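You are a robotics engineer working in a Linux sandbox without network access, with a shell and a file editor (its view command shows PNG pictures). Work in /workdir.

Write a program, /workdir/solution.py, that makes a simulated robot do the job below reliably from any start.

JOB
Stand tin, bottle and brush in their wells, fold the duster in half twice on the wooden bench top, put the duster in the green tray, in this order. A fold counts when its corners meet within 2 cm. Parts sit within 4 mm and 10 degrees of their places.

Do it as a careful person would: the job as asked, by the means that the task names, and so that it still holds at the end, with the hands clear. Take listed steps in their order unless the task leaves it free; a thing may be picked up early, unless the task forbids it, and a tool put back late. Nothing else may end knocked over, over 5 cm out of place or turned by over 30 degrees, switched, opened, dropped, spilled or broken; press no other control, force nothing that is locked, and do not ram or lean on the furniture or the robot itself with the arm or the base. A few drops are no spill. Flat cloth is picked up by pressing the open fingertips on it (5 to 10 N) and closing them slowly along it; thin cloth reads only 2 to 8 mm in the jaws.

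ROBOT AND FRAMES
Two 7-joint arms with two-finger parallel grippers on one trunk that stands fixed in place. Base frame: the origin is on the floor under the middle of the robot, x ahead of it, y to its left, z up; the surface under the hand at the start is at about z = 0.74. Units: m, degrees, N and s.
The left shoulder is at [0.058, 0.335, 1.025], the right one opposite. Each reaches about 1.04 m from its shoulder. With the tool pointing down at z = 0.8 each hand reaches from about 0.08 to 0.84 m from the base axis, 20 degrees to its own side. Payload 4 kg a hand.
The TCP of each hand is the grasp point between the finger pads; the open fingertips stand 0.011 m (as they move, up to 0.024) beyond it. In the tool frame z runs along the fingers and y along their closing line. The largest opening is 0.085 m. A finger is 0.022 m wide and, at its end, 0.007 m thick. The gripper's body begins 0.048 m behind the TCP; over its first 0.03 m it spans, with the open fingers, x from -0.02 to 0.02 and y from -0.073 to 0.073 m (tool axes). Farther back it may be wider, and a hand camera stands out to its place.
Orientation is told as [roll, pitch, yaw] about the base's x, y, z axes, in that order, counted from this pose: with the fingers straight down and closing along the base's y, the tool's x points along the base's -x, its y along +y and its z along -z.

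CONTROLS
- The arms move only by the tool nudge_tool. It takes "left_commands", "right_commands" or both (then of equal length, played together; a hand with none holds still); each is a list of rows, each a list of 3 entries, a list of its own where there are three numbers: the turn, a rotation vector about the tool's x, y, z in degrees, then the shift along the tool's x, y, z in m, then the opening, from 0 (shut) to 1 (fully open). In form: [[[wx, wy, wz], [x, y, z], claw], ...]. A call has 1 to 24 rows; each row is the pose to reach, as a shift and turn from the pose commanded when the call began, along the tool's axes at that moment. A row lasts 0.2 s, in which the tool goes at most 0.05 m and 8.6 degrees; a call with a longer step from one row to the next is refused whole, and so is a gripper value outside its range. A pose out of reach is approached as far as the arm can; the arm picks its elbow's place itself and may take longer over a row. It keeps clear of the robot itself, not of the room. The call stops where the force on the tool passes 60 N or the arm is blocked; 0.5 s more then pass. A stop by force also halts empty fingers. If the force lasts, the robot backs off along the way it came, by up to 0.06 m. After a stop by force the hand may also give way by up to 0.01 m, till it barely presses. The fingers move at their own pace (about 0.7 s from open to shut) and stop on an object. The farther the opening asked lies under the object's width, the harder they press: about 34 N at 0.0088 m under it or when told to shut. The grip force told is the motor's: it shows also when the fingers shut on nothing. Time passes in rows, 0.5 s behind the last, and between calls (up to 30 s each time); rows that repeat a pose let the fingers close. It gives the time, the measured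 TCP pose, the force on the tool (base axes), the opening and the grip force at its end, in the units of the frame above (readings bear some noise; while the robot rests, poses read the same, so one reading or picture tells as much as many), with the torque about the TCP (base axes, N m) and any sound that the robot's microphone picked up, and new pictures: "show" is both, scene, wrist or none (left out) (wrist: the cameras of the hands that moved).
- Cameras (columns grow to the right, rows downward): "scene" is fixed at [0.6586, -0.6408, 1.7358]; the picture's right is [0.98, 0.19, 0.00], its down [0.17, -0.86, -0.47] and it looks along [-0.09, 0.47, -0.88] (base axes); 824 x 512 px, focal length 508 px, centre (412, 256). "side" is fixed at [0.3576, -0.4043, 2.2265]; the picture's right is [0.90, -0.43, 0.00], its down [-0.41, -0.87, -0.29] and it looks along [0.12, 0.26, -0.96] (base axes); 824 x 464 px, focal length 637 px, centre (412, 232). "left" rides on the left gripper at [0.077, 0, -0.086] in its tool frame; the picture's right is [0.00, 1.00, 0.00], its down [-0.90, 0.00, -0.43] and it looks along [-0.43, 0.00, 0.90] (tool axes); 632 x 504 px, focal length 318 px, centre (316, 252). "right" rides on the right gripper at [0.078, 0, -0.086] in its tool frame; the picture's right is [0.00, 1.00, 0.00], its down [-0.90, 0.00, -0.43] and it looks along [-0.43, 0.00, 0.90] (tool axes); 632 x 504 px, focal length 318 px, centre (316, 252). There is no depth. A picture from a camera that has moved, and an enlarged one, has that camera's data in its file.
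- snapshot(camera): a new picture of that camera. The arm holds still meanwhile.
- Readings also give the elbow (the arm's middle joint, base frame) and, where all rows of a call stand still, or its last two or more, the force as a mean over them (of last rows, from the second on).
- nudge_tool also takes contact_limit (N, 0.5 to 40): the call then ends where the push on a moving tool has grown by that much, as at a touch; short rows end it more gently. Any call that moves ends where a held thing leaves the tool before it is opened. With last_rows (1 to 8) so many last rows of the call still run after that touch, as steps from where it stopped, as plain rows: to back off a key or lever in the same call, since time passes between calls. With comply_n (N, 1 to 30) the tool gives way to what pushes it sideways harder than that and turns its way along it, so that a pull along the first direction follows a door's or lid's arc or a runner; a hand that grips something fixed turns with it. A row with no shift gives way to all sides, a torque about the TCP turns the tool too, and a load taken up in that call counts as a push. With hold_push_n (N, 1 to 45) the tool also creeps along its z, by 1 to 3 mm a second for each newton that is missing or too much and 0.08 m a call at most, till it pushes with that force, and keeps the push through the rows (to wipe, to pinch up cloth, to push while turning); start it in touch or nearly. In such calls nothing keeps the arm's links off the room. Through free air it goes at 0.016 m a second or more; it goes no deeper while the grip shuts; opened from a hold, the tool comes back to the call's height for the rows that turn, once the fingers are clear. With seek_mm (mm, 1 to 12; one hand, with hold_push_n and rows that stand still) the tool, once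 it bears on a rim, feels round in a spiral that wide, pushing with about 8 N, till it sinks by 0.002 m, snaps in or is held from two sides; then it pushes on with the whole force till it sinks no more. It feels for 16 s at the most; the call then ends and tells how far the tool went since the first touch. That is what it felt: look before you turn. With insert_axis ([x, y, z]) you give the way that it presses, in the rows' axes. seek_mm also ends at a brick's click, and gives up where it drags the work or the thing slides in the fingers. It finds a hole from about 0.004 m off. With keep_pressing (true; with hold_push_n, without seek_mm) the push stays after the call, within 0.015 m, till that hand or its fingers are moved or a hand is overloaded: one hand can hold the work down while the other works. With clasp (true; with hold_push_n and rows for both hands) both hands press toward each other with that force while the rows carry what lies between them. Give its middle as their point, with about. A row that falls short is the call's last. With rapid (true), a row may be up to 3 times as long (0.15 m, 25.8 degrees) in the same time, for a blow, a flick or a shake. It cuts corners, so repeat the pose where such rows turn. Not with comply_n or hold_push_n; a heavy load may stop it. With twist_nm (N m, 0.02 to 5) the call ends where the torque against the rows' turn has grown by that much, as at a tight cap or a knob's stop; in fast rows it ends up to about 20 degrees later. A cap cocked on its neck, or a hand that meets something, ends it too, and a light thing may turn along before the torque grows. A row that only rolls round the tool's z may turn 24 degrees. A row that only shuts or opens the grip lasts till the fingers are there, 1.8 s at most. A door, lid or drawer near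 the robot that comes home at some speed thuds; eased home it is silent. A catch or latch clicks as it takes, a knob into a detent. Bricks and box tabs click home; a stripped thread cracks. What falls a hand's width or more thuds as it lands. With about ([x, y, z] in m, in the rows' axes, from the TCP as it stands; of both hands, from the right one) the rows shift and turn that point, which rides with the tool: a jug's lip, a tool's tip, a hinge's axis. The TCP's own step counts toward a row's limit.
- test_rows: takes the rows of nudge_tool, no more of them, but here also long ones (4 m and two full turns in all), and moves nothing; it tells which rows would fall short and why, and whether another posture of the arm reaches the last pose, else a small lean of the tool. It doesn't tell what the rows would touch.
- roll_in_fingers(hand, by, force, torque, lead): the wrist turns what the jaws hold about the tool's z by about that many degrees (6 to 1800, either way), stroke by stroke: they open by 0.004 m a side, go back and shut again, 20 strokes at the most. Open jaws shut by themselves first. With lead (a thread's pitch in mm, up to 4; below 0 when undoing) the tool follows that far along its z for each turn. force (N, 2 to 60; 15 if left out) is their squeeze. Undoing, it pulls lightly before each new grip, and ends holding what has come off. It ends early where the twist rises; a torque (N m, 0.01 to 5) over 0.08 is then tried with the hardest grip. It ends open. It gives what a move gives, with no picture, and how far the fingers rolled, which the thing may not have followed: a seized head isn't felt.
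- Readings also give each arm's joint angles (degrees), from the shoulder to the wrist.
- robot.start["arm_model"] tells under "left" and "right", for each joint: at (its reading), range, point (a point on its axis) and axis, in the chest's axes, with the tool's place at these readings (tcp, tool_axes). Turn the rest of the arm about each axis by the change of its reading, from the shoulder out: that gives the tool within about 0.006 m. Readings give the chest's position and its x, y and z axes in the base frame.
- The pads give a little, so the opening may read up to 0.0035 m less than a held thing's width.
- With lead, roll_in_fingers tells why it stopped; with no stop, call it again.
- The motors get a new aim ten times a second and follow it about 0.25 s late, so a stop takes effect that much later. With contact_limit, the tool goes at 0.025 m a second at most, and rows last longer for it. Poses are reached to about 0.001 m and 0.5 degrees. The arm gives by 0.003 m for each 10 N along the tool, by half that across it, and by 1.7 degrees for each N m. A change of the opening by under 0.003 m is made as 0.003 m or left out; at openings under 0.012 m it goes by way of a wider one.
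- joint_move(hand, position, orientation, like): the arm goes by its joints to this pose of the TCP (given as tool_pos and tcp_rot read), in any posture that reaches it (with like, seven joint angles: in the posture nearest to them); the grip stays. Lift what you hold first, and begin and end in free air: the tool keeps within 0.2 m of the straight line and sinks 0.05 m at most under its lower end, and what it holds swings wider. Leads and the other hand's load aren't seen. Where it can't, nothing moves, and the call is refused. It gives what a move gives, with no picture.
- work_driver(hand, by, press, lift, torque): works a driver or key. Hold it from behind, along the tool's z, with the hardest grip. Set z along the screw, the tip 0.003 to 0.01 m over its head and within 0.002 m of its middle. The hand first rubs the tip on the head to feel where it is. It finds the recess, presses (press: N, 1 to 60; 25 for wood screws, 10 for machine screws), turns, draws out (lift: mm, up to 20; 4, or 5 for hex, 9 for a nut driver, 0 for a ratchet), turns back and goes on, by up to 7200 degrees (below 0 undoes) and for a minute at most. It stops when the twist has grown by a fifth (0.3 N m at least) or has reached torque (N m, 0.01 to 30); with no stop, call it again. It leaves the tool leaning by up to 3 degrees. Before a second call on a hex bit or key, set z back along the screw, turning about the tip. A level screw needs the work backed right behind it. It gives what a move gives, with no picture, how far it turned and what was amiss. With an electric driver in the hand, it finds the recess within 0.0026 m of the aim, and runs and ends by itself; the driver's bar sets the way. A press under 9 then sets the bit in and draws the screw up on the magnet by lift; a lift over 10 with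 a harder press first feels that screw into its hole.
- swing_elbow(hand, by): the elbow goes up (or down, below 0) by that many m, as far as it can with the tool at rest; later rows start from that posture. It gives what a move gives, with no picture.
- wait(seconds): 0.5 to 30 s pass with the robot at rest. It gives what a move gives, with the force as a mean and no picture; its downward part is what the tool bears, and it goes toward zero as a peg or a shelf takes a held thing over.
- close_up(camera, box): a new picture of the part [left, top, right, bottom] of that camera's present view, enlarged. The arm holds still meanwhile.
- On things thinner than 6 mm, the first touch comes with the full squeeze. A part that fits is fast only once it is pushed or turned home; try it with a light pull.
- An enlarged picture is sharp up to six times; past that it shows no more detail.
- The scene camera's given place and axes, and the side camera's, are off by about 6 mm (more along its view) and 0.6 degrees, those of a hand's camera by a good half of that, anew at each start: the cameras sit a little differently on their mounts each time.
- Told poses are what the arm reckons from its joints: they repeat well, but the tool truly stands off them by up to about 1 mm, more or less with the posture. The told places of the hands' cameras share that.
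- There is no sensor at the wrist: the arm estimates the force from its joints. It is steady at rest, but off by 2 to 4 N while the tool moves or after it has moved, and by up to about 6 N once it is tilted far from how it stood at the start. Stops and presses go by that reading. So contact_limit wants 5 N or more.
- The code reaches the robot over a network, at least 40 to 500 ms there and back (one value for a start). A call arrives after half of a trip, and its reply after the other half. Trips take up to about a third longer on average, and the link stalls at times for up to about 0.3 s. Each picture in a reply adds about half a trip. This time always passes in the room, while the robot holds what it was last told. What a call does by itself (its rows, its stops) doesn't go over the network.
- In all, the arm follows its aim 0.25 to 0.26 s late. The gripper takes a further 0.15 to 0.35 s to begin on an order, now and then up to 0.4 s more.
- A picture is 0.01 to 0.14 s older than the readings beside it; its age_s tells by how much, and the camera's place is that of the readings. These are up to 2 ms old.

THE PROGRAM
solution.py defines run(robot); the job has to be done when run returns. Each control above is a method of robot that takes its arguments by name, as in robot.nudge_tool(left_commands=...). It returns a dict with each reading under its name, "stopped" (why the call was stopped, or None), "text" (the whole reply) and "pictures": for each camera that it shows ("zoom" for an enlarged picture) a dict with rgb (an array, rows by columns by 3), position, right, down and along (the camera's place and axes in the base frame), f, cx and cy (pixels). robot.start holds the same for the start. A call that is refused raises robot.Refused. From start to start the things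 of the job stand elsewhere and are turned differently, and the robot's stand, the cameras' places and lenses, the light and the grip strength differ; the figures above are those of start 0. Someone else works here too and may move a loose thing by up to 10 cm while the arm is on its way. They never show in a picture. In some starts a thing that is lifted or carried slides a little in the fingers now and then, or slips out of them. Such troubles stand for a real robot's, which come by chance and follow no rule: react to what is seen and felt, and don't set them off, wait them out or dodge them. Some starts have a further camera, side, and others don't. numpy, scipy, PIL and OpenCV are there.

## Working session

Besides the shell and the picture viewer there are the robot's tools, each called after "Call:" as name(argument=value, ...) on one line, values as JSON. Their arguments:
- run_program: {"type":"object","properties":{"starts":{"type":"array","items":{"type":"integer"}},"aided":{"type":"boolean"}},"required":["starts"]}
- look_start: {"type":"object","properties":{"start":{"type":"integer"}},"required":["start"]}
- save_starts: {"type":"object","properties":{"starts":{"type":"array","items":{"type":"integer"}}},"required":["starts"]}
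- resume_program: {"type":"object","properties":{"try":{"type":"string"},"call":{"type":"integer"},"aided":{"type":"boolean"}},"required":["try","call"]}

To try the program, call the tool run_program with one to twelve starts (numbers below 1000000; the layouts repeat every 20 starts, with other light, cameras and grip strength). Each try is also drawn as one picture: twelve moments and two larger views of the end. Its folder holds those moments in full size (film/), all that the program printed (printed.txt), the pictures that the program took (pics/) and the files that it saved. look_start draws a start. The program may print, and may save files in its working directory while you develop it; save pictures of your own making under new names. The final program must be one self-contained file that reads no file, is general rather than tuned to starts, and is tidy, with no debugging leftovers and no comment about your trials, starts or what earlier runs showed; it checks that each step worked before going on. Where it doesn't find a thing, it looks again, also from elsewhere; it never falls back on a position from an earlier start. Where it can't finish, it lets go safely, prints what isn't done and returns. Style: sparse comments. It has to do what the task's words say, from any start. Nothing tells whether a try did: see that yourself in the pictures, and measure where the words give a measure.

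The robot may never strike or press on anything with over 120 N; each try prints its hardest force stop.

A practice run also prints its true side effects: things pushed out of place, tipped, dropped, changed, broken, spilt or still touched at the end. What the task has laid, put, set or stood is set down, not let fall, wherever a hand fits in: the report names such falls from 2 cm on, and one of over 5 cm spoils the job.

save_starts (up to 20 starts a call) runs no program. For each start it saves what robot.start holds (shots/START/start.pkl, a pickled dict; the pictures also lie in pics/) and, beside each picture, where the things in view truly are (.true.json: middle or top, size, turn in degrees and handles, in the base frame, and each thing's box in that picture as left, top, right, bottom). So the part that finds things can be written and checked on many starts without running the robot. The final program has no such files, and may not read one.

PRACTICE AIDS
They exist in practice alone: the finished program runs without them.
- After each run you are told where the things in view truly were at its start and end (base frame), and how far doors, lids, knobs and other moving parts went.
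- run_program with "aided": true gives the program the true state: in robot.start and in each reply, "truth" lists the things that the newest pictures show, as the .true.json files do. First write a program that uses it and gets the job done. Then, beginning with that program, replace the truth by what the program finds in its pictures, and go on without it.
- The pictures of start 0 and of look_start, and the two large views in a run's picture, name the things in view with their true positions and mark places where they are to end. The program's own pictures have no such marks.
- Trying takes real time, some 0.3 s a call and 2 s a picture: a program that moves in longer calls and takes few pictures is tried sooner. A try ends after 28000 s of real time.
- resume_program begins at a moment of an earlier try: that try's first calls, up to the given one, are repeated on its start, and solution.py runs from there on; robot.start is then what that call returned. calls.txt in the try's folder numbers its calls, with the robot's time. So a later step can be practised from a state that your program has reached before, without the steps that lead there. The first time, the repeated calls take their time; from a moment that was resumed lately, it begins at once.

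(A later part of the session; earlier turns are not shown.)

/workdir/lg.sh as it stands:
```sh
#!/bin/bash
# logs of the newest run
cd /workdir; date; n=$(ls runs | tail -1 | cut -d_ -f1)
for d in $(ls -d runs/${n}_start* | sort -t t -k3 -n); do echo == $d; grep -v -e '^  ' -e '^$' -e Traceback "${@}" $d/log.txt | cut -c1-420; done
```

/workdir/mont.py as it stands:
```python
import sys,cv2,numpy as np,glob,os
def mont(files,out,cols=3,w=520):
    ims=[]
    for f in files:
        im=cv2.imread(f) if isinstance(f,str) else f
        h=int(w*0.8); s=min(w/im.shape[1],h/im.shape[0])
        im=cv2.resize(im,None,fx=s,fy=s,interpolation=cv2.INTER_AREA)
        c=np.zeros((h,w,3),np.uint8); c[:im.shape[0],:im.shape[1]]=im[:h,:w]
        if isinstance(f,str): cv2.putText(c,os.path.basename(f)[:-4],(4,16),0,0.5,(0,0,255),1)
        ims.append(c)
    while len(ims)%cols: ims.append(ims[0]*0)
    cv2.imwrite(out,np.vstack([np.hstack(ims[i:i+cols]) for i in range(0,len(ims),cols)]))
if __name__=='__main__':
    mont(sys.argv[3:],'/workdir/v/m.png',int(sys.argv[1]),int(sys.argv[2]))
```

Call:
run_program(starts=[246,248,253,266,273,261,262,264,267,275,277,279], aided=true)

```text
start 246: the program ran to its end; ended at 305 s after 156 calls; force stops 0; side effects: none; picture: runs/044_start246/film.png
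truly, at the start (base frame, m): green tray middle [0.604, -0.266, 0.752], turned 81.0 degrees; polish tin middle [0.722, 0.236, 0.758], turned 105.0 degrees; oil bottle middle [0.44, 0.272, 0.789], turned -83.0 degrees; track brush middle [0.608, 0.289, 0.783], turned 14.0 degrees; duster middle [0.54, 0.06, 0.742], its own corners [[0.365, 0.199, 0.741], [0.398, -0.111, 0.741], [0.715, -0.076, 0.742], [0.679, 0.22, 0.741]], 98% lying open; wooden bench top top [0.562, -0.025, 0.74], turned 90.0 degrees; green tray top [0.598, -0.306, 0.744], turned 81.0 degrees; guide block middle [0.545, 0.455, 0.751], turned -90.0 degrees; guide block middle [0.615, 0.455, 0.751], turned -90.0 degrees; sash stile middle [0.615, 0.53, 0.8], turned -180.0 degrees; sash roller middle [0.52, 0.54, 0.758], turned -90.0 degrees; rivet carton middle [0.56, -0.51, 0.748], turned 0.0 degrees
truly, at the end (base frame, m): green tray middle [0.605, -0.266, 0.752], turned 81.0 degrees; polish tin middle [0.684, -0.176, 0.773], turned 104.0 degrees; oil bottle middle [0.44, 0.272, 0.789], turned -83.0 degrees; track brush middle [0.608, 0.289, 0.783], turned 14.0 degrees; duster middle [0.54, 0.06, 0.742], its own corners [[0.365, 0.199, 0.741], [0.398, -0.111, 0.741], [0.715, -0.076, 0.742], [0.679, 0.22, 0.741]], 98% lying open; wooden bench top top [0.562, -0.025, 0.74], turned 90.0 degrees; green tray top [0.598, -0.306, 0.744], turned 81.0 degrees; dust seal middle [0.44, 0.625, 0.752], turned -90.0 degrees; sash roller middle [0.52, 0.54, 0.758], turned -90.0 degrees; sash roller middle [0.52, 0.625, 0.758], turned -90.0 degrees; guide block middle [0.545, 0.455, 0.751], turned -90.0 degrees; sash stile middle [0.615, 0.53, 0.8], turned -180.0 degrees; sash stile middle [0.615, 0.615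, 0.8], turned -180.0 degrees; roller rail middle [0.405, 0.825, 0.762], turned -90.0 degrees; rivet carton middle [0.56, -0.51, 0.748], turned 0.0 degrees; guide block middle [0.615, 0.455, 0.751], turned -90.0 degrees
truly, parts that move: brown card box right front ear turns from 90 (shut) to 0 (open) degrees: -0 at the start, -0 to -0 on the way, -0 at the end; brown card box inner wall turns from 90 (shut) to 0 (open) degrees: -0 at the start, -0 to -0 on the way, -0 at the end; brown card box wall top turns from 90 (shut) to 0 (open) degrees: -0 at the start, -0 to -0 on the way, -0 at the end; brown card box front wall turns from 90 (shut) to 0 (open) degrees: -0 at the start, -0 to -0 on the way, -0 at the end; brown card box right side turns from 90 (shut) to 0 (open) degrees: 0 at the start, 0 to 0 on the way, 0 at the end; brown card box left front ear turns from 90 (shut) to 0 (open) degrees: -0 at the start, -0 to -0 on the way, -0 at the end

start 248: the program ran to its end; ended at 194 s after 105 calls; force stops 0; side effects: none; picture: runs/044_start248/film.png
truly, at the start (base frame, m): green tray middle [0.442, -0.254, 0.752], turned 33.0 degrees; polish tin middle [0.623, 0.298, 0.758], turned -136.0 degrees; oil bottle middle [0.293, 0.291, 0.789], turned 13.0 degrees; track brush middle [0.432, 0.289, 0.783], turned -174.0 degrees; duster middle [0.44, 0.11, 0.742], its own corners [[0.265, 0.249, 0.741], [0.298, -0.061, 0.741], [0.615, -0.026, 0.742], [0.579, 0.27, 0.741]], 98% lying open; wooden bench top top [0.461, 0.025, 0.74], turned 90.0 degrees; green tray top [0.408, -0.276, 0.744], turned 33.0 degrees; guide block middle [0.445, 0.505, 0.751], turned -90.0 degrees; guide block middle [0.515, 0.505, 0.751], turned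 -90.0 degrees; sash stile middle [0.515, 0.58, 0.8], turned -180.0 degrees
truly, at the end (base frame, m): green tray middle [0.442, -0.255, 0.752], turned 33.0 degrees; polish tin middle [0.561, -0.25, 0.762], turned -135.0 degrees; oil bottle middle [0.522, -0.19, 0.793], turned 18.0 degrees; track brush middle [0.49, -0.141, 0.787], turned -122.0 degrees; duster middle [0.402, -0.27, 0.748], its own corners [[0.294, -0.251, 0.75], [0.3, -0.25, 0.745], [0.299, -0.245, 0.746], [0.299, -0.246, 0.749]], 27% lying open; wooden bench top top [0.461, 0.025, 0.74], turned 90.0 degrees; green tray top [0.409, -0.276, 0.744], turned 33.0 degrees; sash roller middle [0.42, 0.59, 0.758], turned -90.0 degrees; sash stile middle [0.515, 0.58, 0.8], turned -180.0 degrees; guide block middle [0.445, 0.505, 0.751], turned -90.0 degrees; dust seal middle [0.34, 0.675, 0.752], turned -90.0 degrees; sash roller middle [0.42, 0.675, 0.758], turned -90.0 degrees; sash stile middle [0.515, 0.665, 0.8], turned -180.0 degrees; guide block middle [0.515, 0.505, 0.751], turned -90.0 degrees; roller carton middle [0.325, -0.46, 0.75], turned 0.0 degrees; rivet carton middle [0.46, -0.46, 0.748], turned 0.0 degrees
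truly, parts that move: brown card box right front ear turns from 90 (shut) to 0 (open) degrees: -0 at the start, -0 to -0 on the way, -0 at the end; brown card box inner wall turns from 90 (shut) to 0 (open) degrees: -0 at the start, -0 to -0 on the way, -0 at the end; brown card box wall top turns from 90 (shut) to 0 (open) degrees: -0 at the start, -0 to -0 on the way, -0 at the end; brown card box front wall turns from 90 (shut) to 0 (open) degrees: -0 at the start, -0 to -0 on the way, -0 at the end; brown card box right side turns from 90 (shut) to 0 (open) degrees: 0 at the start, 0 to 0 on the way, 0 at the end; brown card box left front ear turns from 90 (shut) to 0 (open) degrees: -0 at the start, -0 to -0 on the way, -0 at the end

start 253: the program ran to its end; ended at 268 s after 122 calls; force stops 0; side effects: none; picture: runs/044_start253/film.png
truly, at the start (base frame, m): green tray middle [0.567, -0.299, 0.752], turned 78.0 degrees; polish tin middle [0.674, 0.293, 0.758], turned 12.0 degrees; oil bottle middle [0.547, 0.247, 0.79], turned -115.0 degrees; track brush middle [0.611, 0.325, 0.783], turned -131.0 degrees; duster middle [0.528, 0.087, 0.742], its own corners [[0.355, 0.224, 0.741], [0.388, -0.082, 0.741], [0.701, -0.049, 0.742], [0.669, 0.243, 0.741]], 96% lying open; wooden bench top top [0.562, -0.025, 0.74], turned 90.0 degrees; green tray top [0.559, -0.338, 0.744], turned 78.0 degrees; guide block middle [0.545, 0.455, 0.751], turned -90.0 degrees; guide block middle [0.615, 0.455, 0.751], turned -90.0 degrees; sash stile middle [0.615, 0.53, 0.8], turned -180.0 degrees; sash roller middle [0.52, 0.54, 0.758], turned -90.0 degrees; rivet carton middle [0.56, -0.51, 0.748], turned 0.0 degrees; roller carton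 middle [0.425, -0.51, 0.75], turned 0.0 degrees
truly, at the end (base frame, m): green tray middle [0.567, -0.299, 0.752], turned 78.0 degrees; polish tin middle [0.649, -0.212, 0.762], turned -88.0 degrees; oil bottle middle [0.578, -0.197, 0.793], turned -129.0 degrees; track brush middle [0.519, -0.185, 0.787], turned -129.0 degrees; duster middle [0.568, -0.348, 0.748], its own corners [[0.478, -0.417, 0.748], [0.486, -0.4, 0.745], [0.477, -0.391, 0.747], [0.471, -0.404, 0.747]], 28% lying open; wooden bench top top [0.562, -0.025, 0.74], turned 90.0 degrees; green tray top [0.559, -0.338, 0.744], turned 78.0 degrees; sash roller middle [0.52, 0.54, 0.758], turned -90.0 degrees; sash roller middle [0.52, 0.625, 0.758], turned -90.0 degrees; guide block middle [0.545, 0.455, 0.751], turned -90.0 degrees; sash stile middle [0.615, 0.53, 0.8], turned -180.0 degrees; sash stile middle [0.615, 0.615, 0.8], turned -180.0 degrees; roller rail middle [0.405, 0.825, 0.762], turned -90.0 degrees; rivet carton middle [0.56, -0.51, 0.748], turned 0.0 degrees; roller carton middle [0.425, -0.51, 0.75], turned 0.0 degrees; guide block middle [0.615, 0.455, 0.751], turned -90.0 degrees
truly, parts that move: brown card box right front ear turns from 90 (shut) to 0 (open) degrees: -0 at the start, -0 to -0 on the way, -0 at the end; brown card box inner wall turns from 90 (shut) to 0 (open) degrees: -0 at the start, -0 to -0 on the way, -0 at the end; brown card box wall top turns from 90 (shut) to 0 (open) degrees: -0 at the start, -0 to -0 on the way, -0 at the end; brown card box front wall turns from 90 (shut) to 0 (open) degrees: -0 at the start, -0 to -0 on the way, -0 at the end; brown card box right side turns from 90 (shut) to 0 (open) degrees: 0 at the start, 0 to 0 on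 the way, 0 at the end; brown card box left front ear turns from 90 (shut) to 0 (open) degrees: -0 at the start, -0 to -0 on the way, -0 at the end

start 266: the program ran to its end; ended at 221 s after 118 calls; force stops 0; side effects: none; picture: runs/044_start266/film.png
truly, at the start (base frame, m): green tray middle [0.604, -0.267, 0.752], turned 81.0 degrees; polish tin middle [0.722, 0.235, 0.758], turned 105.0 degrees; oil bottle middle [0.44, 0.272, 0.789], turned -83.0 degrees; track brush middle [0.608, 0.289, 0.783], turned 14.0 degrees; duster middle [0.54, 0.06, 0.742], its own corners [[0.365, 0.199, 0.741], [0.398, -0.111, 0.741], [0.715, -0.076, 0.742], [0.68, 0.219, 0.741]], 98% lying open; wooden bench top top [0.561, -0.025, 0.74], turned 90.0 degrees; green tray top [0.598, -0.306, 0.744], turned 81.0 degrees; guide block middle [0.545, 0.455, 0.751], turned -90.0 degrees; guide block middle [0.615, 0.455, 0.751], turned -90.0 degrees; sash stile middle [0.615, 0.53, 0.8], turned -180.0 degrees; sash roller middle [0.52, 0.54, 0.758], turned -90.0 degrees; rivet carton middle [0.56, -0.51, 0.748], turned 0.0 degrees; roller carton middle [0.425, -0.51, 0.75], turned 0.0 degrees
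truly, at the end (base frame, m): green tray middle [0.604, -0.265, 0.752], turned 81.0 degrees; polish tin middle [0.681, -0.174, 0.762], turned 159.0 degrees; oil bottle middle [0.609, -0.163, 0.793], turned -100.0 degrees; track brush middle [0.55, -0.154, 0.787], turned 13.0 degrees; duster middle [0.594, -0.303, 0.747], its own corners [[0.503, -0.362, 0.75], [0.51, -0.363, 0.745], [0.504, -0.358, 0.746], [0.503, -0.356, 0.748]], 26% lying open; wooden bench top top [0.561, -0.025, 0.74], turned 90.0 degrees; green tray top [0.597, -0.305, 0.744], turned 81.0 degrees; sash roller middle [0.52, 0.54, 0.758], turned -90.0 degrees; guide block middle [0.545, 0.455, 0.751], turned -90.0 degrees; sash stile middle [0.615, 0.53, 0.8], turned -180.0 degrees; sash stile middle [0.615, 0.615, 0.8], turned -180.0 degrees; guide block middle [0.615, 0.455, 0.751], turned -90.0 degrees; rivet carton middle [0.56, -0.51, 0.748], turned 0.0 degrees; roller carton middle [0.425, -0.51, 0.75], turned 0.0 degrees
truly, parts that move: brown card box inner wall turns from 90 (shut) to 0 (open) degrees: -0 at the start, -0 to -0 on the way, -0 at the end; brown card box wall top turns from 90 (shut) to 0 (open) degrees: -0 at the start, -0 to -0 on the way, -0 at the end; brown card box right front ear turns from 90 (shut) to 0 (open) degrees: -0 at the start, -0 to -0 on the way, -0 at the end; brown card box front wall turns from 90 (shut) to 0 (open) degrees: -0 at the start, -0 to -0 on the way, -0 at the end; brown card box right side turns from 90 (shut) to 0 (open) degrees: 0 at the start, 0 to 0 on the way, 0 at the end; brown card box left front ear turns from 90 (shut) to 0 (open) degrees: -0 at the start, -0 to -0 on the way, -0 at the end

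start 273: the program ran to its end; ended at 187 s after 85 calls; force stops 0; side effects: none; picture: runs/044_start273/film.png
truly, at the start (base frame, m): green tray middle [0.567, -0.299, 0.752], turned 78.0 degrees; polish tin middle [0.674, 0.293, 0.758], turned 12.0 degrees; oil bottle middle [0.547, 0.247, 0.79], turned -115.0 degrees; track brush middle [0.611, 0.325, 0.783], turned -131.0 degrees; duster middle [0.528, 0.087, 0.742], its own corners [[0.355, 0.224, 0.741], [0.388, -0.082, 0.741], [0.701, -0.049, 0.742], [0.669, 0.243, 0.741]], 96% lying open; wooden bench top top [0.562, -0.025, 0.74], turned 90.0 degrees; green tray top [0.559, -0.338, 0.744], turned 78.0 degrees; guide block middle [0.545, 0.455, 0.751], turned -90.0 degrees; guide block middle [0.615, 0.455, 0.751], turned -90.0 degrees; sash stile middle [0.615, 0.53, 0.8], turned -180.0 degrees; sash roller middle [0.52, 0.54, 0.758], turned -90.0 degrees; roller carton middle [0.425, -0.51, 0.75], turned 0.0 degrees; rivet carton middle [0.56, -0.51, 0.748], turned 0.0 degrees; sash stile middle [0.615, 0.615, 0.8], turned -180.0 degrees
truly, at the end (base frame, m): green tray middle [0.568, -0.299, 0.752], turned 78.0 degrees; polish tin middle [0.649, -0.212, 0.762], turned -97.0 degrees; oil bottle middle [0.579, -0.197, 0.793], turned -131.0 degrees; track brush middle [0.519, -0.185, 0.787], turned -131.0 degrees; duster middle [0.485, 0.063, 0.742], its own corners [[0.413, 0.219, 0.742], [0.425, -0.097, 0.742], [0.427, -0.097, 0.741], [0.419, 0.216, 0.741]], 49% lying open; wooden bench top top [0.562, -0.025, 0.74], turned 90.0 degrees; green tray top [0.559, -0.339, 0.744], turned 78.0 degrees; roller carton middle [0.425, -0.51, 0.75], turned 0.0 degrees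; brown card box right front ear middle [0.402, -0.681, 0.741], turned to -0.0 degrees (shut 90.0, open 0.0); brown card box inner wall middle [0.515, -0.621, 0.741], turned to -0.0 degrees (shut 90.0, open 0.0); brown card box wall top middle [0.515, -0.65, 0.741], turned to -0.0 degrees (shut 90.0, open 0.0); rivet carton middle [0.56, -0.51, 0.748], turned 0.0 degrees; brown card box front wall middle [0.515, -0.68, 0.741], turned to -0.0 degrees (shut 90.0, open 0.0); brown card box right side middle [0.402, -0.798, 0.741], turned to 0.0 degrees (shut 90.0, open 0.0); brown card box middle [0.515, -0.798, 0.741], turned -180.0 degrees; brown card box left front ear middle [0.628, -0.681, 0.741], turned to -0.0 degrees (shut 90.0, open 0.0)
truly, parts that move: brown card box right front ear turns from 90 (shut) to 0 (open) degrees: -0 at the start, -0 to -0 on the way, -0 at the end; brown card box inner wall turns from 90 (shut) to 0 (open) degrees: -0 at the start, -0 to -0 on the way, -0 at the end; brown card box wall top turns from 90 (shut) to 0 (open) degrees: -0 at the start, -0 to -0 on the way, -0 at the end; brown card box front wall turns from 90 (shut) to 0 (open) degrees: -0 at the start, -0 to -0 on the way, -0 at the end; brown card box right side turns from 90 (shut) to 0 (open) degrees: 0 at the start, 0 to 0 on the way, 0 at the end; brown card box left front ear turns from 90 (shut) to 0 (open) degrees: -0 at the start, -0 to -0 on the way, -0 at the end

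start 261: the program ran to its end; ended at 250 s after 132 calls; force stops 0; side effects: none; picture: runs/044_start261/film.png
truly, at the start (base frame, m): green tray middle [0.468, -0.291, 0.752], turned -12.0 degrees; polish tin middle [0.59, 0.321, 0.758], turned 74.0 degrees; oil bottle middle [0.46, 0.262, 0.789], turned 43.0 degrees; track brush middle [0.657, 0.092, 0.783], turned 143.0 degrees; duster middle [0.44, 0.06, 0.742], its own corners [[0.265, 0.199, 0.741], [0.298, -0.111, 0.741], [0.615, -0.076, 0.742], [0.579, 0.22, 0.741]], 98% lying open; wooden bench top top [0.462, -0.025, 0.74], turned 90.0 degrees; green tray top [0.429, -0.283, 0.744], turned -12.0 degrees; guide block middle [0.515, 0.455, 0.751], turned -90.0 degrees; guide block middle [0.445, 0.455, 0.751], turned -90.0 degrees; sash stile middle [0.515, 0.53, 0.8], turned -180.0 degrees; rivet carton middle [0.46, -0.51, 0.748], turned 0.0 degrees; roller carton middle [0.325, -0.51, 0.75], turned 0.0 degrees; sash roller middle [0.42, 0.54, 0.758], turned -90.0 degrees; sash stile middle [0.515, 0.615, 0.8], turned -180.0 degrees
truly, at the end (base frame, m): green tray middle [0.47, -0.292, 0.752], turned -12.0 degrees; polish tin middle [0.557, -0.374, 0.762], turned 82.0 degrees; oil bottle middle [0.572, -0.303, 0.793], turned 114.0 degrees; track brush middle [0.583, -0.245, 0.787], turned 77.0 degrees; duster middle [0.427, -0.28, 0.748], its own corners [[0.369, -0.19, 0.75], [0.37, -0.195, 0.745], [0.371, -0.188, 0.747], [0.376, -0.188, 0.749]], 27% lying open; wooden bench top top [0.462, -0.025, 0.74], turned 90.0 degrees; green tray top [0.43, -0.284, 0.744], turned -12.0 degrees; dust seal middle [0.34, 0.625, 0.752], turned -90.0 degrees; sash roller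 middle [0.42, 0.54, 0.758], turned -90.0 degrees; sash roller middle [0.42, 0.625, 0.758], turned -90.0 degrees; sash stile middle [0.515, 0.53, 0.8], turned -180.0 degrees; sash stile middle [0.515, 0.615, 0.8], turned -180.0 degrees; guide block middle [0.445, 0.455, 0.751], turned -90.0 degrees; guide block middle [0.515, 0.455, 0.751], turned -90.0 degrees; roller rail middle [0.305, 0.825, 0.762], turned -90.0 degrees; roller carton middle [0.325, -0.51, 0.75], turned 0.0 degrees
truly, parts that move: brown card box inner wall turns from 90 (shut) to 0 (open) degrees: -0 at the start, -0 to -0 on the way, -0 at the end; brown card box wall top turns from 90 (shut) to 0 (open) degrees: -0 at the start, -0 to -0 on the way, -0 at the end; brown card box right side turns from 90 (shut) to 0 (open) degrees: 0 at the start, 0 to 0 on the way, 0 at the end; brown card box right back ear turns from 90 (shut) to 0 (open) degrees: 0 at the start, 0 to 0 on the way, 0 at the end

start 262: the program ran to its end; ended at 199 s after 103 calls; force stops 0; side effects: none; picture: runs/044_start262/film.png
truly, at the start (base frame, m): green tray middle [0.455, -0.293, 0.752], turned 175.0 degrees; polish tin middle [0.625, 0.127, 0.758], turned 172.0 degrees; oil bottle middle [0.592, 0.285, 0.789], turned 160.0 degrees; track brush middle [0.447, 0.225, 0.783], turned -116.0 degrees; duster middle [0.44, 0.01, 0.742], its own corners [[0.265, 0.149, 0.741], [0.298, -0.161, 0.741], [0.615, -0.126, 0.742], [0.58, 0.169, 0.741]], 98% lying open; wooden bench top top [0.461, -0.075, 0.74], turned 90.0 degrees; green tray top [0.495, -0.297, 0.744], turned 175.0 degrees; guide block middle [0.515, 0.405, 0.751], turned -90.0 degrees; guide block middle [0.445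, 0.405, 0.751], turned -90.0 degrees; sash stile middle [0.515, 0.48, 0.8], turned -180.0 degrees; sash roller middle [0.42, 0.49, 0.758], turned -90.0 degrees; sash stile middle [0.515, 0.565, 0.8], turned -180.0 degrees
truly, at the end (base frame, m): green tray middle [0.455, -0.293, 0.752], turned 175.0 degrees; polish tin middle [0.358, -0.222, 0.762], turned -137.0 degrees; oil bottle middle [0.352, -0.294, 0.793], turned -162.0 degrees; track brush middle [0.346, -0.354, 0.787], turned -116.0 degrees; duster middle [0.491, -0.29, 0.748], its own corners [[0.416, -0.211, 0.75], [0.422, -0.211, 0.745], [0.424, -0.207, 0.746], [0.426, -0.207, 0.749]], 27% lying open; wooden bench top top [0.461, -0.075, 0.74], turned 90.0 degrees; green tray top [0.494, -0.297, 0.744], turned 175.0 degrees; dust seal middle [0.34, 0.575, 0.752], turned -90.0 degrees; sash roller middle [0.42, 0.575, 0.758], turned -90.0 degrees; sash roller middle [0.42, 0.49, 0.758], turned -90.0 degrees; sash stile middle [0.515, 0.565, 0.8], turned -180.0 degrees; sash stile middle [0.515, 0.48, 0.8], turned -180.0 degrees; guide block middle [0.445, 0.405, 0.751], turned -90.0 degrees; roller rail middle [0.305, 0.775, 0.762], turned -90.0 degrees; guide block middle [0.515, 0.405, 0.751], turned -90.0 degrees; rivet carton middle [0.46, -0.56, 0.748], turned 0.0 degrees
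truly, parts that move: brown card box inner wall turns from 90 (shut) to 0 (open) degrees: -0 at the start, -0 to -0 on the way, -0 at the end; brown card box wall top turns from 90 (shut) to 0 (open) degrees: -0 at the start, -0 to -0 on the way, -0 at the end; brown card box right front ear turns from 90 (shut) to 0 (open) degrees: -0 at the start, -0 to -0 on the way, -0 at the end; brown card box front wall turns from 90 (shut) to 0 (open) degrees: -0 at the start, -0 to -0 on the way, -0 at the end

start 264: the program ran to its end; ended at 176 s after 99 calls; force stops 0; side effects: none; picture: runs/044_start264/film.png
truly, at the start (base frame, m): green tray middle [0.568, -0.292, 0.752], turned -13.0 degrees; polish tin middle [0.636, 0.297, 0.758], turned 44.0 degrees; oil bottle middle [0.748, 0.117, 0.789], turned 124.0 degrees; track brush middle [0.395, 0.236, 0.783], turned -50.0 degrees; duster middle [0.54, 0.06, 0.742], its own corners [[0.365, 0.199, 0.741], [0.398, -0.111, 0.741], [0.715, -0.076, 0.742], [0.679, 0.22, 0.741]], 98% lying open; wooden bench top top [0.562, -0.025, 0.74], turned 90.0 degrees; green tray top [0.529, -0.283, 0.744], turned -13.0 degrees; guide block middle [0.545, 0.455, 0.751], turned -90.0 degrees; roller carton middle [0.425, -0.51, 0.75], turned 0.0 degrees; rivet carton middle [0.56, -0.51, 0.748], turned 0.0 degrees; guide block middle [0.615, 0.455, 0.751], turned -90.0 degrees; sash stile middle [0.615, 0.53, 0.8], turned -180.0 degrees
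truly, at the end (base frame, m): green tray middle [0.568, -0.291, 0.752], turned -12.0 degrees; polish tin middle [0.654, -0.373, 0.762], turned 42.0 degrees; oil bottle middle [0.67, -0.303, 0.793], turned 123.0 degrees; track brush middle [0.682, -0.244, 0.787], turned -57.0 degrees; duster middle [0.525, -0.285, 0.749], its own corners [[0.463, -0.193, 0.749], [0.487, -0.198, 0.745], [0.479, -0.191, 0.746], [0.47, -0.19, 0.749]], 27% lying open; wooden bench top top [0.562, -0.025, 0.74], turned 90.0 degrees; green tray top [0.529, -0.282, 0.744], turned -12.0 degrees; dust seal middle [0.44, 0.625, 0.752], turned -90.0 degrees; sash roller middle [0.52, 0.54, 0.758], turned -90.0 degrees; sash roller middle [0.52, 0.625, 0.758], turned -90.0 degrees; guide block middle [0.545, 0.455, 0.751], turned -90.0 degrees; sash stile middle [0.615, 0.53, 0.8], turned -180.0 degrees; sash stile middle [0.615, 0.615, 0.8], turned -180.0 degrees; roller rail middle [0.405, 0.825, 0.762], turned -90.0 degrees; guide block middle [0.615, 0.455, 0.751], turned -90.0 degrees; roller carton middle [0.425, -0.51, 0.75], turned 0.0 degrees
truly, parts that move: brown card box inner wall turns from 90 (shut) to 0 (open) degrees: -0 at the start, -0 to -0 on the way, -0 at the end; brown card box left front ear turns from 90 (shut) to 0 (open) degrees: -0 at the start, -0 to -0 on the way, -0 at the end; brown card box wall top turns from 90 (shut) to 0 (open) degrees: -0 at the start, -0 to -0 on the way, -0 at the end; brown card box front wall turns from 90 (shut) to 0 (open) degrees: -0 at the start, -0 to -0 on the way, -0 at the end

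start 267: the program ran to its end; ended at 242 s after 132 calls; force stops 0; side effects: none; picture: runs/044_start267/film.png
truly, at the start (base frame, m): green tray middle [0.504, -0.207, 0.752], turned 28.0 degrees; polish tin middle [0.669, 0.391, 0.758], turned -16.0 degrees; oil bottle middle [0.511, 0.344, 0.789], turned 26.0 degrees; track brush middle [0.587, 0.393, 0.783], turned -108.0 degrees; duster middle [0.49, 0.16, 0.742], its own corners [[0.315, 0.299, 0.741], [0.348, -0.011, 0.741], [0.665, 0.024, 0.742], [0.63, 0.319, 0.741]], 98% lying open; wooden bench top top [0.511, 0.075, 0.74], turned 90.0 degrees; green tray top [0.469, -0.226, 0.744], turned 28.0 degrees; guide block middle [0.565, 0.555, 0.751], turned -90.0 degrees; guide block middle [0.495, 0.555, 0.751], turned -90.0 degrees; sash stile middle [0.565, 0.63, 0.8], turned -180.0 degrees; rivet carton middle [0.51, -0.41, 0.748], turned 0.0 degrees; sash roller middle [0.47, 0.64, 0.758], turned -90.0 degrees; roller carton middle [0.375, -0.41, 0.75], turned 0.0 degrees; sash stile middle [0.565, 0.715, 0.8], turned -180.0 degrees
truly, at the end (base frame, m): green tray middle [0.505, -0.206, 0.752], turned 28.0 degrees; polish tin middle [0.625, -0.212, 0.762], turned -16.0 degrees; oil bottle middle [0.59, -0.148, 0.793], turned 29.0 degrees; track brush middle [0.562, -0.096, 0.787], turned 159.0 degrees; duster middle [0.465, -0.218, 0.747], its own corners [[0.362, -0.185, 0.75], [0.366, -0.188, 0.745], [0.366, -0.177, 0.746], [0.369, -0.177, 0.749]], 27% lying open; wooden bench top top [0.511, 0.075, 0.74], turned 90.0 degrees; green tray top [0.47, -0.225, 0.744], turned 28.0 degrees; sash roller middle [0.47, 0.64, 0.758], turned -90.0 degrees; guide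 block middle [0.495, 0.555, 0.751], turned -90.0 degrees; dust seal middle [0.39, 0.725, 0.752], turned -90.0 degrees; sash stile middle [0.565, 0.63, 0.8], turned -180.0 degrees; sash roller middle [0.47, 0.725, 0.758], turned -90.0 degrees; guide block middle [0.565, 0.555, 0.751], turned -90.0 degrees; sash stile middle [0.565, 0.715, 0.8], turned -180.0 degrees; roller carton middle [0.375, -0.41, 0.75], turned 0.0 degrees; rivet carton middle [0.51, -0.41, 0.748], turned 0.0 degrees
truly, parts that move: brown card box right front ear turns from 90 (shut) to 0 (open) degrees: -0 at the start, -0 to -0 on the way, -0 at the end; brown card box wall top turns from 90 (shut) to 0 (open) degrees: -0 at the start, -0 to -0 on the way, -0 at the end; brown card box front wall turns from 90 (shut) to 0 (open) degrees: -0 at the start, -0 to -0 on the way, -0 at the end; brown card box inner wall turns from 90 (shut) to 0 (open) degrees: -0 at the start, -0 to -0 on the way, -0 at the end; brown card box right side turns from 90 (shut) to 0 (open) degrees: 0 at the start, 0 to 0 on the way, 0 at the end; brown card box left front ear turns from 90 (shut) to 0 (open) degrees: -0 at the start, -0 to -0 on the way, -0 at the end

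start 275: the program ran to its end; ended at 210 s after 117 calls; force stops 0; side effects: none; picture: runs/044_start275/film.png
truly, at the start (base frame, m): green tray middle [0.416, -0.207, 0.752], turned 16.0 degrees; polish tin middle [0.652, 0.248, 0.758], turned -96.0 degrees; oil bottle middle [0.379, 0.352, 0.789], turned 154.0 degrees; track brush middle [0.467, 0.287, 0.783], turned -165.0 degrees; duster middle [0.416, 0.105, 0.742], its own corners [[0.233, 0.234, 0.741], [0.285, -0.075, 0.741], [0.599, -0.02, 0.742], [0.545, 0.273, 0.741]], 98% lying open; wooden bench top top [0.461, 0.025, 0.74], turned 90.0 degrees; green tray top [0.377, -0.218, 0.744], turned 16.0 degrees; guide block middle [0.445, 0.505, 0.751], turned -90.0 degrees; guide block middle [0.515, 0.505, 0.751], turned -90.0 degrees; sash stile middle [0.515, 0.58, 0.8], turned -180.0 degrees; rivet carton middle [0.46, -0.46, 0.748], turned 0.0 degrees; sash roller middle [0.42, 0.59, 0.758], turned -90.0 degrees; roller carton middle [0.325, -0.46, 0.75], turned 0.0 degrees
truly, at the end (base frame, m): green tray middle [0.415, -0.208, 0.752], turned 16.0 degrees; polish tin middle [0.53, -0.239, 0.762], turned -139.0 degrees; oil bottle middle [0.511, -0.17, 0.793], turned 159.0 degrees; track brush middle [0.493, -0.113, 0.787], turned -135.0 degrees; duster middle [0.373, -0.218, 0.747], its own corners [[0.279, -0.164, 0.75], [0.283, -0.166, 0.745], [0.284, -0.16, 0.747], [0.286, -0.16, 0.75]], 27% lying open; wooden bench top top [0.461, 0.025, 0.74], turned 90.0 degrees; green tray top [0.377, -0.219, 0.744], turned 16.0 degrees; sash roller middle [0.42, 0.59, 0.758], turned -90.0 degrees; sash stile middle [0.515, 0.58, 0.8], turned -180.0 degrees; guide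 block middle [0.445, 0.505, 0.751], turned -90.0 degrees; sash stile middle [0.515, 0.665, 0.8], turned -180.0 degrees; guide block middle [0.515, 0.505, 0.751], turned -90.0 degrees; roller carton middle [0.325, -0.46, 0.75], turned 0.0 degrees; rivet carton middle [0.46, -0.46, 0.748], turned 0.0 degrees
truly, parts that move: brown card box inner wall turns from 90 (shut) to 0 (open) degrees: -0 at the start, -0 to -0 on the way, -0 at the end; brown card box wall top turns from 90 (shut) to 0 (open) degrees: -0 at the start, -0 to -0 on the way, -0 at the end; brown card box front wall turns from 90 (shut) to 0 (open) degrees: -0 at the start, -0 to -0 on the way, -0 at the end; brown card box right side turns from 90 (shut) to 0 (open) degrees: 0 at the start, 0 to 0 on the way, 0 at the end; brown card box left front ear turns from 90 (shut) to 0 (open) degrees: -0 at the start, -0 to -0 on the way, -0 at the end; brown card box left side turns from 90 (shut) to 0 (open) degrees: 0 at the start, 0 to 0 on the way, 0 at the end

start 277: the program ran to its end; ended at 221 s after 104 calls; force stops 0; side effects: none; picture: runs/044_start277/film.png
truly, at the start (base frame, m): green tray middle [0.533, -0.279, 0.752], turned -21.0 degrees; polish tin middle [0.543, 0.279, 0.758], turned 126.0 degrees; oil bottle middle [0.742, 0.243, 0.789], turned -64.0 degrees; track brush middle [0.638, 0.269, 0.783], turned 138.0 degrees; duster middle [0.54, 0.06, 0.742], its own corners [[0.365, 0.199, 0.741], [0.398, -0.111, 0.741], [0.715, -0.076, 0.742], [0.679, 0.22, 0.741]], 98% lying open; wooden bench top top [0.562, -0.025, 0.74], turned 90.0 degrees; green tray top [0.496, -0.264, 0.744], turned -21.0 degrees; guide block middle [0.545, 0.455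, 0.751], turned -90.0 degrees; guide block middle [0.615, 0.455, 0.751], turned -90.0 degrees; sash stile middle [0.615, 0.53, 0.8], turned -180.0 degrees; sash roller middle [0.52, 0.54, 0.758], turned -90.0 degrees; rivet carton middle [0.56, -0.51, 0.748], turned 0.0 degrees; roller carton middle [0.425, -0.51, 0.75], turned 0.0 degrees
truly, at the end (base frame, m): green tray middle [0.533, -0.28, 0.752], turned -21.0 degrees; polish tin middle [0.605, -0.375, 0.762], turned 130.0 degrees; oil bottle middle [0.631, -0.307, 0.793], turned -62.0 degrees; track brush middle [0.653, -0.252, 0.787], turned 19.0 degrees; duster middle [0.495, -0.258, 0.749], its own corners [[0.449, -0.16, 0.75], [0.459, -0.166, 0.745], [0.458, -0.155, 0.747], [0.461, -0.157, 0.749]], 27% lying open; wooden bench top top [0.562, -0.025, 0.74], turned 90.0 degrees; green tray top [0.495, -0.265, 0.744], turned -21.0 degrees; dust seal middle [0.44, 0.625, 0.752], turned -90.0 degrees; sash roller middle [0.52, 0.54, 0.758], turned -90.0 degrees; sash roller middle [0.52, 0.625, 0.758], turned -90.0 degrees; guide block middle [0.545, 0.455, 0.751], turned -90.0 degrees; sash stile middle [0.615, 0.53, 0.8], turned -180.0 degrees; sash stile middle [0.615, 0.615, 0.8], turned -180.0 degrees; roller rail middle [0.405, 0.825, 0.762], turned -90.0 degrees; guide block middle [0.615, 0.455, 0.751], turned -90.0 degrees; roller carton middle [0.425, -0.51, 0.75], turned 0.0 degrees
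truly, parts that move: brown card box inner wall turns from 90 (shut) to 0 (open) degrees: -0 at the start, -0 to -0 on the way, -0 at the end; brown card box wall top turns from 90 (shut) to 0 (open) degrees: -0 at the start, -0 to -0 on the way, -0 at the end; brown card box left front ear turns from 90 (shut) to 0 (open) degrees: -0 at the start, -0 to -0 on the way, -0 at the end; brown card box front wall turns from 90 (shut) to 0 (open) degrees: -0 at the start, -0 to -0 on the way, -0 at the end; brown card box right front ear turns from 90 (shut) to 0 (open) degrees: -0 at the start, -0 to -0 on the way, -0 at the end

start 279: the program ran to its end; ended at 226 s after 128 calls; force stops 0; side effects: none; picture: runs/044_start279/film.png
truly, at the start (base frame, m): green tray middle [0.517, -0.289, 0.752], turned 8.0 degrees; polish tin middle [0.737, 0.274, 0.758], turned -163.0 degrees; oil bottle middle [0.587, 0.302, 0.789], turned 70.0 degrees; track brush middle [0.746, 0.182, 0.783], turned 177.0 degrees; duster middle [0.524, 0.049, 0.742], its own corners [[0.355, 0.195, 0.741], [0.376, -0.117, 0.741], [0.694, -0.093, 0.742], [0.669, 0.204, 0.741]], 98% lying open; wooden bench top top [0.562, -0.025, 0.74], turned 90.0 degrees; green tray top [0.478, -0.295, 0.744], turned 8.0 degrees; guide block middle [0.545, 0.455, 0.751], turned -90.0 degrees; guide block middle [0.615, 0.455, 0.751], turned -90.0 degrees; sash stile middle [0.615, 0.53, 0.8], turned -180.0 degrees; sash roller middle [0.52, 0.54, 0.758], turned -90.0 degrees
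truly, at the end (base frame, m): green tray middle [0.518, -0.289, 0.752], turned 8.0 degrees; polish tin middle [0.628, -0.336, 0.762], turned 174.0 degrees; oil bottle middle [0.618, -0.266, 0.793], turned 67.0 degrees; track brush middle [0.608, -0.205, 0.787], turned 112.0 degrees; duster middle [0.476, -0.293, 0.747], its own corners [[0.391, -0.224, 0.75], [0.395, -0.227, 0.745], [0.396, -0.223, 0.746], [0.399, -0.221, 0.749]], 27% lying open; wooden bench top top [0.562, -0.025, 0.74], turned 90.0 degrees; green tray top [0.478, -0.295, 0.744], turned 8.0 degrees; dust seal middle [0.44, 0.625, 0.752], turned -90.0 degrees; sash roller middle [0.52, 0.54, 0.758], turned -90.0 degrees; sash roller middle [0.52, 0.625, 0.758], turned -90.0 degrees; guide block middle [0.545, 0.455, 0.751], turned -90.0 degrees; sash stile middle [0.615, 0.53, 0.8], turned -180.0 degrees; sash stile middle [0.615, 0.615, 0.8], turned -180.0 degrees; roller rail middle [0.405, 0.825, 0.762], turned -90.0 degrees; guide block middle [0.615, 0.455, 0.751], turned -90.0 degrees; roller carton middle [0.425, -0.51, 0.75], turned 0.0 degrees
truly, parts that move: brown card box right front ear turns from 90 (shut) to 0 (open) degrees: -0 at the start, -0 to -0 on the way, -0 at the end; brown card box inner wall turns from 90 (shut) to 0 (open) degrees: -0 at the start, -0 to -0 on the way, -0 at the end; brown card box wall top turns from 90 (shut) to 0 (open) degrees: -0 at the start, -0 to -0 on the way, -0 at the end; brown card box front wall turns from 90 (shut) to 0 (open) degrees: -0 at the start, -0 to -0 on the way, -0 at the end; brown card box right side turns from 90 (shut) to 0 (open) degrees: 0 at the start, 0 to 0 on the way, 0 at the end; brown card box left front ear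 turns from 90 (shut) to 0 (open) degrees: -0 at the start, -0 to -0 on the way, -0 at the end
```

```bash
cd /workdir && ./lg.sh -e 'take True' -e 'let go seated' -e 'folds 0' -e ' touch ' -e ' 90) w' -e 'pinch w[0-9./]* top[0-9]*$' -e '^end' | sed -E 's/ top[0-9]+//; s/seen \[([^]]*)\]/seen/' | cut -c1-140 | awk '/^==/{n=0} n++<16'
```

```text
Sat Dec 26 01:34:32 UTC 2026
== runs/044_start246
OFF 24s right 2 0 [ 676. -182.  823.] -136 [27. 26.] [-21  52 -38  98  20   9  27] stopped in row 17 (right hand): the held thing left the t
29s tin let go NOT SEATED w59.5 inhand[-22.6   2.7 147.5] tilt40 z-4 well[ 2. -1.]
44s tin take False right [0. 0.] -110 LYING
72s tin take False right [0. 0.] -34 LYING
103s tin take False right [0. 0.] -35 LYING
131s tin take False right [0. 0.] -35 LYING
159s tin take False right [0. 0.] -35 LYING
176s tin take False right [0. 0.] -108 LYING
192s tin take False right [0. 0.] -111 LYING
218s tin take False right [0. 0.] -35 LYING
248s tin take False right [0. 0.] -37 LYING
276s tin take False right [0. 0.] -37 LYING
305s tin take False right [0. 0.] -33 LYING
Stopped: the tin does not stand in its well. Not done: stand the tin in its well, stand the bottle in its well, stand the brush in its well,
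== runs/044_start248
118s seen 0.98 yaw0 folds 1 0-3(-8 1 1) 1-2(-2 0 1) len 319 318
131s spread 32 46 -50 92 62 64 -105
145s pinch w5.3/6.5 0-3(-7 1 1) 1-2(-2 0 1) len 285 284
154s laid (400 80 -20) J 22 85 -77 130 131 93 -176 w5.3/6.0 MAX 11 0-3(-11 1 1) 1-2(-4 -5 -1) 3-2(1 0 3)
161s seen 0.96 yaw-19 folds 2 MAX 10 0-3(-10 0 1) 1-2(-3 -5 -1) 3-2(1 1 3)
170s seen 0.96 yaw-18 folds 2 MAX 10 0-3(-10 0 1) 1-2(-3 -5 -1) 3-2(1 1 3)
187s laid (445 -331 33) w84.8/4.0 MAX 8 0-3(-6 -5 1) 1-2(1 -4 -1) 3-2(1 0 3)
193s seen 0.95 yaw34 folds 2 intray [0.6 6.6] 89 MAX 9 0-3(-5 -5 1) 1-2(1 -5 -1) 3-2(0 -1 3)
193s final True 0.93/0.2 0.85/1.0 0.91/1.6
== runs/044_start253
135s seen 0.98 yaw-0 folds 1 0-3(-6 3 1) 1-2(-5 2 1) len 318 317
151s spread 26 44 -51 96 62 61 -102
167s pinch w4.1/3.2 0-3(-5 3 1) 1-2(-3 4 1) len 285 286
174s UNPINCH w84.5/84.0 0-3(-7 0 1) 1-2(-1 1 1) len 312 312
182s seen 0.96 yaw6 folds 1 0-3(-7 0 1) 1-2(-1 1 1) len 312 312
202s spread 20 45 -56 100 65 60 -98
217s pinch w3.2/3.5 0-3(-10 -7 2) 1-2(-2 0 1) len 281 287
226s laid (460 40 -20) J 11 74 -67 131 135 75 -175 w3.2/4.1 MAX 32 0-3(-21 -6 0) 1-2(-11 -10 -1) 3-2(-9 18 -1)
234s seen 0.88 yaw-22 folds 2 MAX 31 0-3(-20 -6 0) 1-2(-10 -11 -1) 3-2(-9 17 -1)
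241s seen 0.88 yaw-23 folds 2 MAX 31 0-3(-20 -6 0) 1-2(-10 -11 -1) 3-2(-9 17 -1)
260s laid (623 -348 79) w85.3/4.1 MAX 26 0-3(5 -13 1) 1-2(9 -9 -2) 3-2(-6 -13 -1)
267s seen 0.90 yaw-9 folds 2 intray [-3.4 -8.4] 97 MAX 26 0-3(7 -13 1) 1-2(9 -9 -2) 3-2(-6 -13 0)
267s final True 0.92/1.4 0.80/0.3 0.83/0.9
== runs/044_start261
OFF 51s right 436 2 [ 571. -305.  838.] -127 [ 7. 10.] [ 24  54 -43  77  42  52 -19] stopped in row 7 (right hand): the held thing left the 
55s bottle let go NOT SEATED w44.1 inhand[-21.2   4.2 178. ] tilt91 z-8 well[-81.8 420.2]
79s bottle let go NOT SEATED w44.4 inhand[ -3.2   1.4 110. ] tilt0 z0 well[-69.8 564.2]
180s seen 0.98 yaw-0 folds 1 0-3(-7 1 1) 1-2(-2 -1 2) len 318 316
195s spread 22 44 -57 102 65 63 -107
206s pinch w2.4/3.9 0-3(-6 1 1) 1-2(-2 1 1) len 280 280
216s laid (400 80 -20) J 22 85 -77 130 132 94 -176 w2.4/3.9 MAX 17 0-3(-10 -1 1) 1-2(-4 -8 -1) 3-2(9 3 3)
224s seen 0.95 yaw-23 folds 2 MAX 17 0-3(-10 0 1) 1-2(-3 -8 -1) 3-2(9 3 3)
244s laid (416 -350 -12) w85.2/3.3 MAX 10 0-3(-7 0 1) 1-2(-1 -7 -2) 3-2(5 0 2)
250s seen 0.95 yaw-13 folds 2 intray [-2.  -1.2] 86 MAX 10 0-3(-7 -2 1) 1-2(-1 -7 -2) 3-2(5 0 2)
250s final True 0.94/1.2 0.85/2.1 0.00/1.1
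== runs/044_start262
123s seen 0.97 yaw-1 folds 1 0-3(-8 1 1) 1-2(-2 0 2) len 318 317
134s spread 24 43 -55 102 64 62 -107
148s pinch w5.6/6.4 0-3(-7 2 1) 1-2(-2 1 1) len 284 283
157s laid (400 80 -20) J 21 84 -77 131 132 93 -176 w5.6/6.4 MAX 40 0-3(-14 1 0) 1-2(-17 -33 0) 3-2(4 1 2)
165s seen 0.96 yaw-20 folds 2 MAX 41 0-3(-15 0 0) 1-2(-17 -34 0) 3-2(4 1 2)
174s seen 0.96 yaw-19 folds 2 MAX 41 0-3(-15 0 0) 1-2(-17 -34 0) 3-2(4 1 2)
192s laid (488 -363 -5) w84.8/3.2 MAX 11 0-3(-10 -4 1) 1-2(-1 -4 -1) 3-2(2 0 3)
198s seen 0.95 yaw-3 folds 2 intray [ 1.7 -4.1] 89 MAX 11 0-3(-10 -4 1) 1-2(-2 -4 -1) 3-2(2 0 3)
198s final True 0.90/0.7 0.82/1.1 0.92/0.8
== runs/044_start264
112s seen 0.98 yaw-0 folds 1 0-3(-9 2 1) 1-2(-2 0 2) len 319 317
120s spread 31 37 -37 101 53 51 -96
130s pinch w2.0/4.0 0-3(-8 0 1) 1-2(-2 1 1) len 278 279
138s laid (490 0 -20) J 2 74 -66 133 139 71 -172 w2.5/4.0 MAX 25 0-3(-6 -2 0) 1-2(5 -11 -1) 3-2(-7 8 2)
147s seen 0.90 yaw-19 folds 2 MAX 27 0-3(-7 -1 -1) 1-2(6 -11 -1) 3-2(-8 7 2)
154s seen 0.90 yaw-19 folds 2 MAX 27 0-3(-7 -1 -1) 1-2(6 -11 -1) 3-2(-8 7 2)
169s laid (516 -346 -12) w85.3/3.5 MAX 25 0-3(-7 -3 0) 1-2(8 -7 -1) 3-2(-9 1 3)
176s seen 0.90 yaw-13 folds 2 intray [ 1.  -5.5] 90 MAX 25 0-3(-7 -3 0) 1-2(8 -7 -1) 3-2(-9 1 3)
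176s final True 0.93/0.6 0.84/1.1 0.01/18.1
== runs/044_start266
37s tin let go NOT SEATED w60.5 inhand[ -8.9   0.2 125.6] tilt0 z4 well[ -82. -128.]
141s seen 0.97 yaw-0 folds 1 0-3(-8 1 1) 1-2(-2 1 2) len 318 318
156s spread 29 48 -53 90 64 66 -103
171s pinch w6.0/6.0 0-3(-8 0 1) 1-2(-2 0 1) len 282 282
179s laid (460 40 -20) J 11 74 -68 131 134 75 -175 w5.5/4.8 MAX 12 0-3(-8 1 1) 1-2(-6 -6 -1) 3-2(2 2 3)
187s seen 0.97 yaw-22 folds 2 MAX 13 0-3(-9 1 1) 1-2(-6 -7 -1) 3-2(3 1 3)
195s seen 0.96 yaw-22 folds 2 MAX 13 0-3(-9 1 1) 1-2(-6 -7 -1) 3-2(3 1 3)
213s laid (662 -314 81) w85.2/3.6 MAX 10 0-3(-1 -6 2) 1-2(6 -5 -1) 3-2(0 2 2)
220s seen 0.97 yaw-12 folds 2 intray [3.9 0.5] 89 MAX 10 0-3(0 -6 2) 1-2(6 -5 -1) 3-2(-1 2 2)
220s final True 0.93/0.9 0.84/1.0 0.83/1.2
== runs/044_start267
101s brush let go NOT SEATED w31.6 inhand[  2.4  -0.8 103.3] tilt0 z4 well[-91.  -84.8]
165s seen 0.98 yaw0 folds 1 0-3(-8 1 1) 1-2(-1 0 2) len 318 317
181s spread 87 100 139 86 -103 117 -10
196s pinch w4.1/4.1 0-3(-8 1 1) 1-2(-1 0 2) len 283 282
204s laid (460 40 -20) J 104 99 96 134 -130 85 8 w4.4/4.4 MAX 17 0-3(-17 -2 0) 1-2(-9 -9 -2) 3-2(3 0 2)
211s seen 0.94 yaw-20 folds 2 MAX 16 0-3(-16 -2 0) 1-2(-8 -9 -2) 3-2(4 0 2)
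219s seen 0.94 yaw-20 folds 2 MAX 16 0-3(-16 -2 0) 1-2(-8 -9 -2) 3-2(4 0 2)
236s laid (502 -281 28) w85.2/4.1 MAX 12 0-3(-6 -8 1) 1-2(1 -11 -1) 3-2(3 0 3)
242s seen 0.95 yaw26 folds 2 intray [1.8 5.4] 93 MAX 12 0-3(-7 -8 1) 1-2(0 -11 -1) 3-2(3 0 3)
242s final True 0.00/1.2 0.86/1.8 0.90/0.9
== runs/044_start273
136s seen 0.97 yaw-0 folds 1 0-3(-7 3 1) 1-2(-5 0 1) len 319 316
154s spread 24 46 -54 96 64 64 -104
171s pinch w3.2/3.2 0-3(-6 2 1) 1-2(-2 1 1) len 284 283
178s UNPINCH w84.0/84.8 0-3(-6 3 1) 1-2(-2 0 1) len 316 313
187s seen 0.85 yaw2 folds None 0-3(-6 3 1) 1-2(-2 0 1) len 316 313
Stopped: the duster does not lie neatly. Not done: fold the duster twice, put the duster in the tray
== runs/044_start275
37s tin let go NOT SEATED w60.9 inhand[ -8.   -0.3 127. ] tilt0 z4 well[-153.    19.3]
145s seen 0.98 yaw0 folds 1 0-3(-9 1 1) 1-2(-3 -1 2) len 319 317
155s spread 35 48 -50 88 62 66 -104
171s pinch w6.0/3.9 0-3(-8 1 1) 1-2(-2 0 2) len 280 279
179s laid (400 80 -20) J 22 85 -78 130 131 94 -175 w6.0/3.9 MAX 10 0-3(-10 0 1) 1-2(-4 -5 -1) 3-2(3 1 3)
187s seen 0.96 yaw-21 folds 2 MAX 10 0-3(-9 2 1) 1-2(-5 -5 -1) 3-2(2 1 3)
204s laid (396 -284 16) w85.2/3.6 MAX 8 0-3(-7 -3 0) 1-2(0 -5 -2) 3-2(2 0 3)
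209s seen 0.96 yaw15 folds 2 intray [-0.5 -0.8] 85 MAX 8 0-3(-7 -4 0) 1-2(-1 -6 -2) 3-2(2 0 3)
209s final True 0.93/1.3 0.84/2.1 0.89/2.2
== runs/044_start277
146s seen 0.98 yaw0 folds 1 0-3(-7 1 1) 1-2(-2 -1 2) len 319 317
160s spread 24 46 -56 97 65 64 -104
176s pinch w1.9/3.5 0-3(-10 -4 2) 1-2(-1 0 2) len 278 282
185s laid (520 40 -20) J 5 73 -65 124 135 64 -168 w2.6/3.8 MAX 14 0-3(-12 -3 1) 1-2(3 -11 -2) 3-2(4 0 2)
194s seen 0.94 yaw-22 folds 2 MAX 14 0-3(-12 -4 1) 1-2(3 -11 -2) 3-2(4 0 2)
214s laid (472 -327 -21) w85.1/2.9 MAX 12 0-3(-11 -3 1) 1-2(0 -11 -2) 3-2(2 -2 2)
220s seen 0.93 yaw-23 folds 2 intray [-0.7  3.5] 90 MAX 13 0-3(-12 -3 1) 1-2(1 -11 -2) 3-2(3 -2 2)
220s final True 0.94/0.9 0.85/0.7 0.00/0.4
== runs/044_start279
17s tin take False left [-37.  -0.] 186 
21s tin take False left [-37.  -0.] 170 
49s tin let go NOT SEATED w60.1 inhand[ -6.5  -0.2 127. ] tilt0 z4 well[-145.5   39. ]
155s seen 0.97 yaw1 folds 1 0-3(-9 1 1) 1-2(-2 -1 2) len 319 317
170s spread 22 44 -55 100 64 62 -103
179s pinch w4.3/5.9 0-3(-9 0 1) 1-2(-1 0 2) len 280 280
188s laid (490 0 -20) J 1 77 -68 133 138 73 -169 w4.7/5.9 MAX 12 0-3(-12 1 1) 1-2(-4 -3 -1) 3-2(4 1 3)
195s seen 0.96 yaw-21 folds 2 MAX 13 0-3(-13 1 1) 1-2(-3 -4 -1) 3-2(5 1 3)
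204s seen 0.96 yaw-20 folds 2 MAX 13 0-3(-13 1 1) 1-2(-3 -4 -1) 3-2(5 1 3)
220s laid (488 -362 8) w85.3/3.7 MAX 10 0-3(-9 -3 1) 1-2(-1 -4 -1) 3-2(4 2 3)
226s seen 0.96 yaw5 folds 2 intray [ 0.3 -0.4] 87 MAX 9 0-3(-8 -3 1) 1-2(-1 -4 -1) 3-2(3 2 3)
226s final True 0.00/0.9 0.00/0.0 0.92/1.2
```

```bash
cd /workdir && ls runs/044_start246/pics/*.png | head -20 | xargs -n1 basename | tr '\n' ' '; P=($(ls runs/044_start246/pics/*.png)); python3 mont.py 4 400 ${P[@]:8:7} $(ls runs/044_start273/pics/*.png | tail -1)
```

```text
000_left.png 000_right.png 000_scene.png 000_side.png 004_left.png 005_right.png 008_right.png 010_right.png 019_right.png 022_right.png 024_right.png 027_right.png 029_right.png 033_right.png 036_right.png 038_right.png 041_left.png 043_left.png 047_right.png 051_right.png 
```

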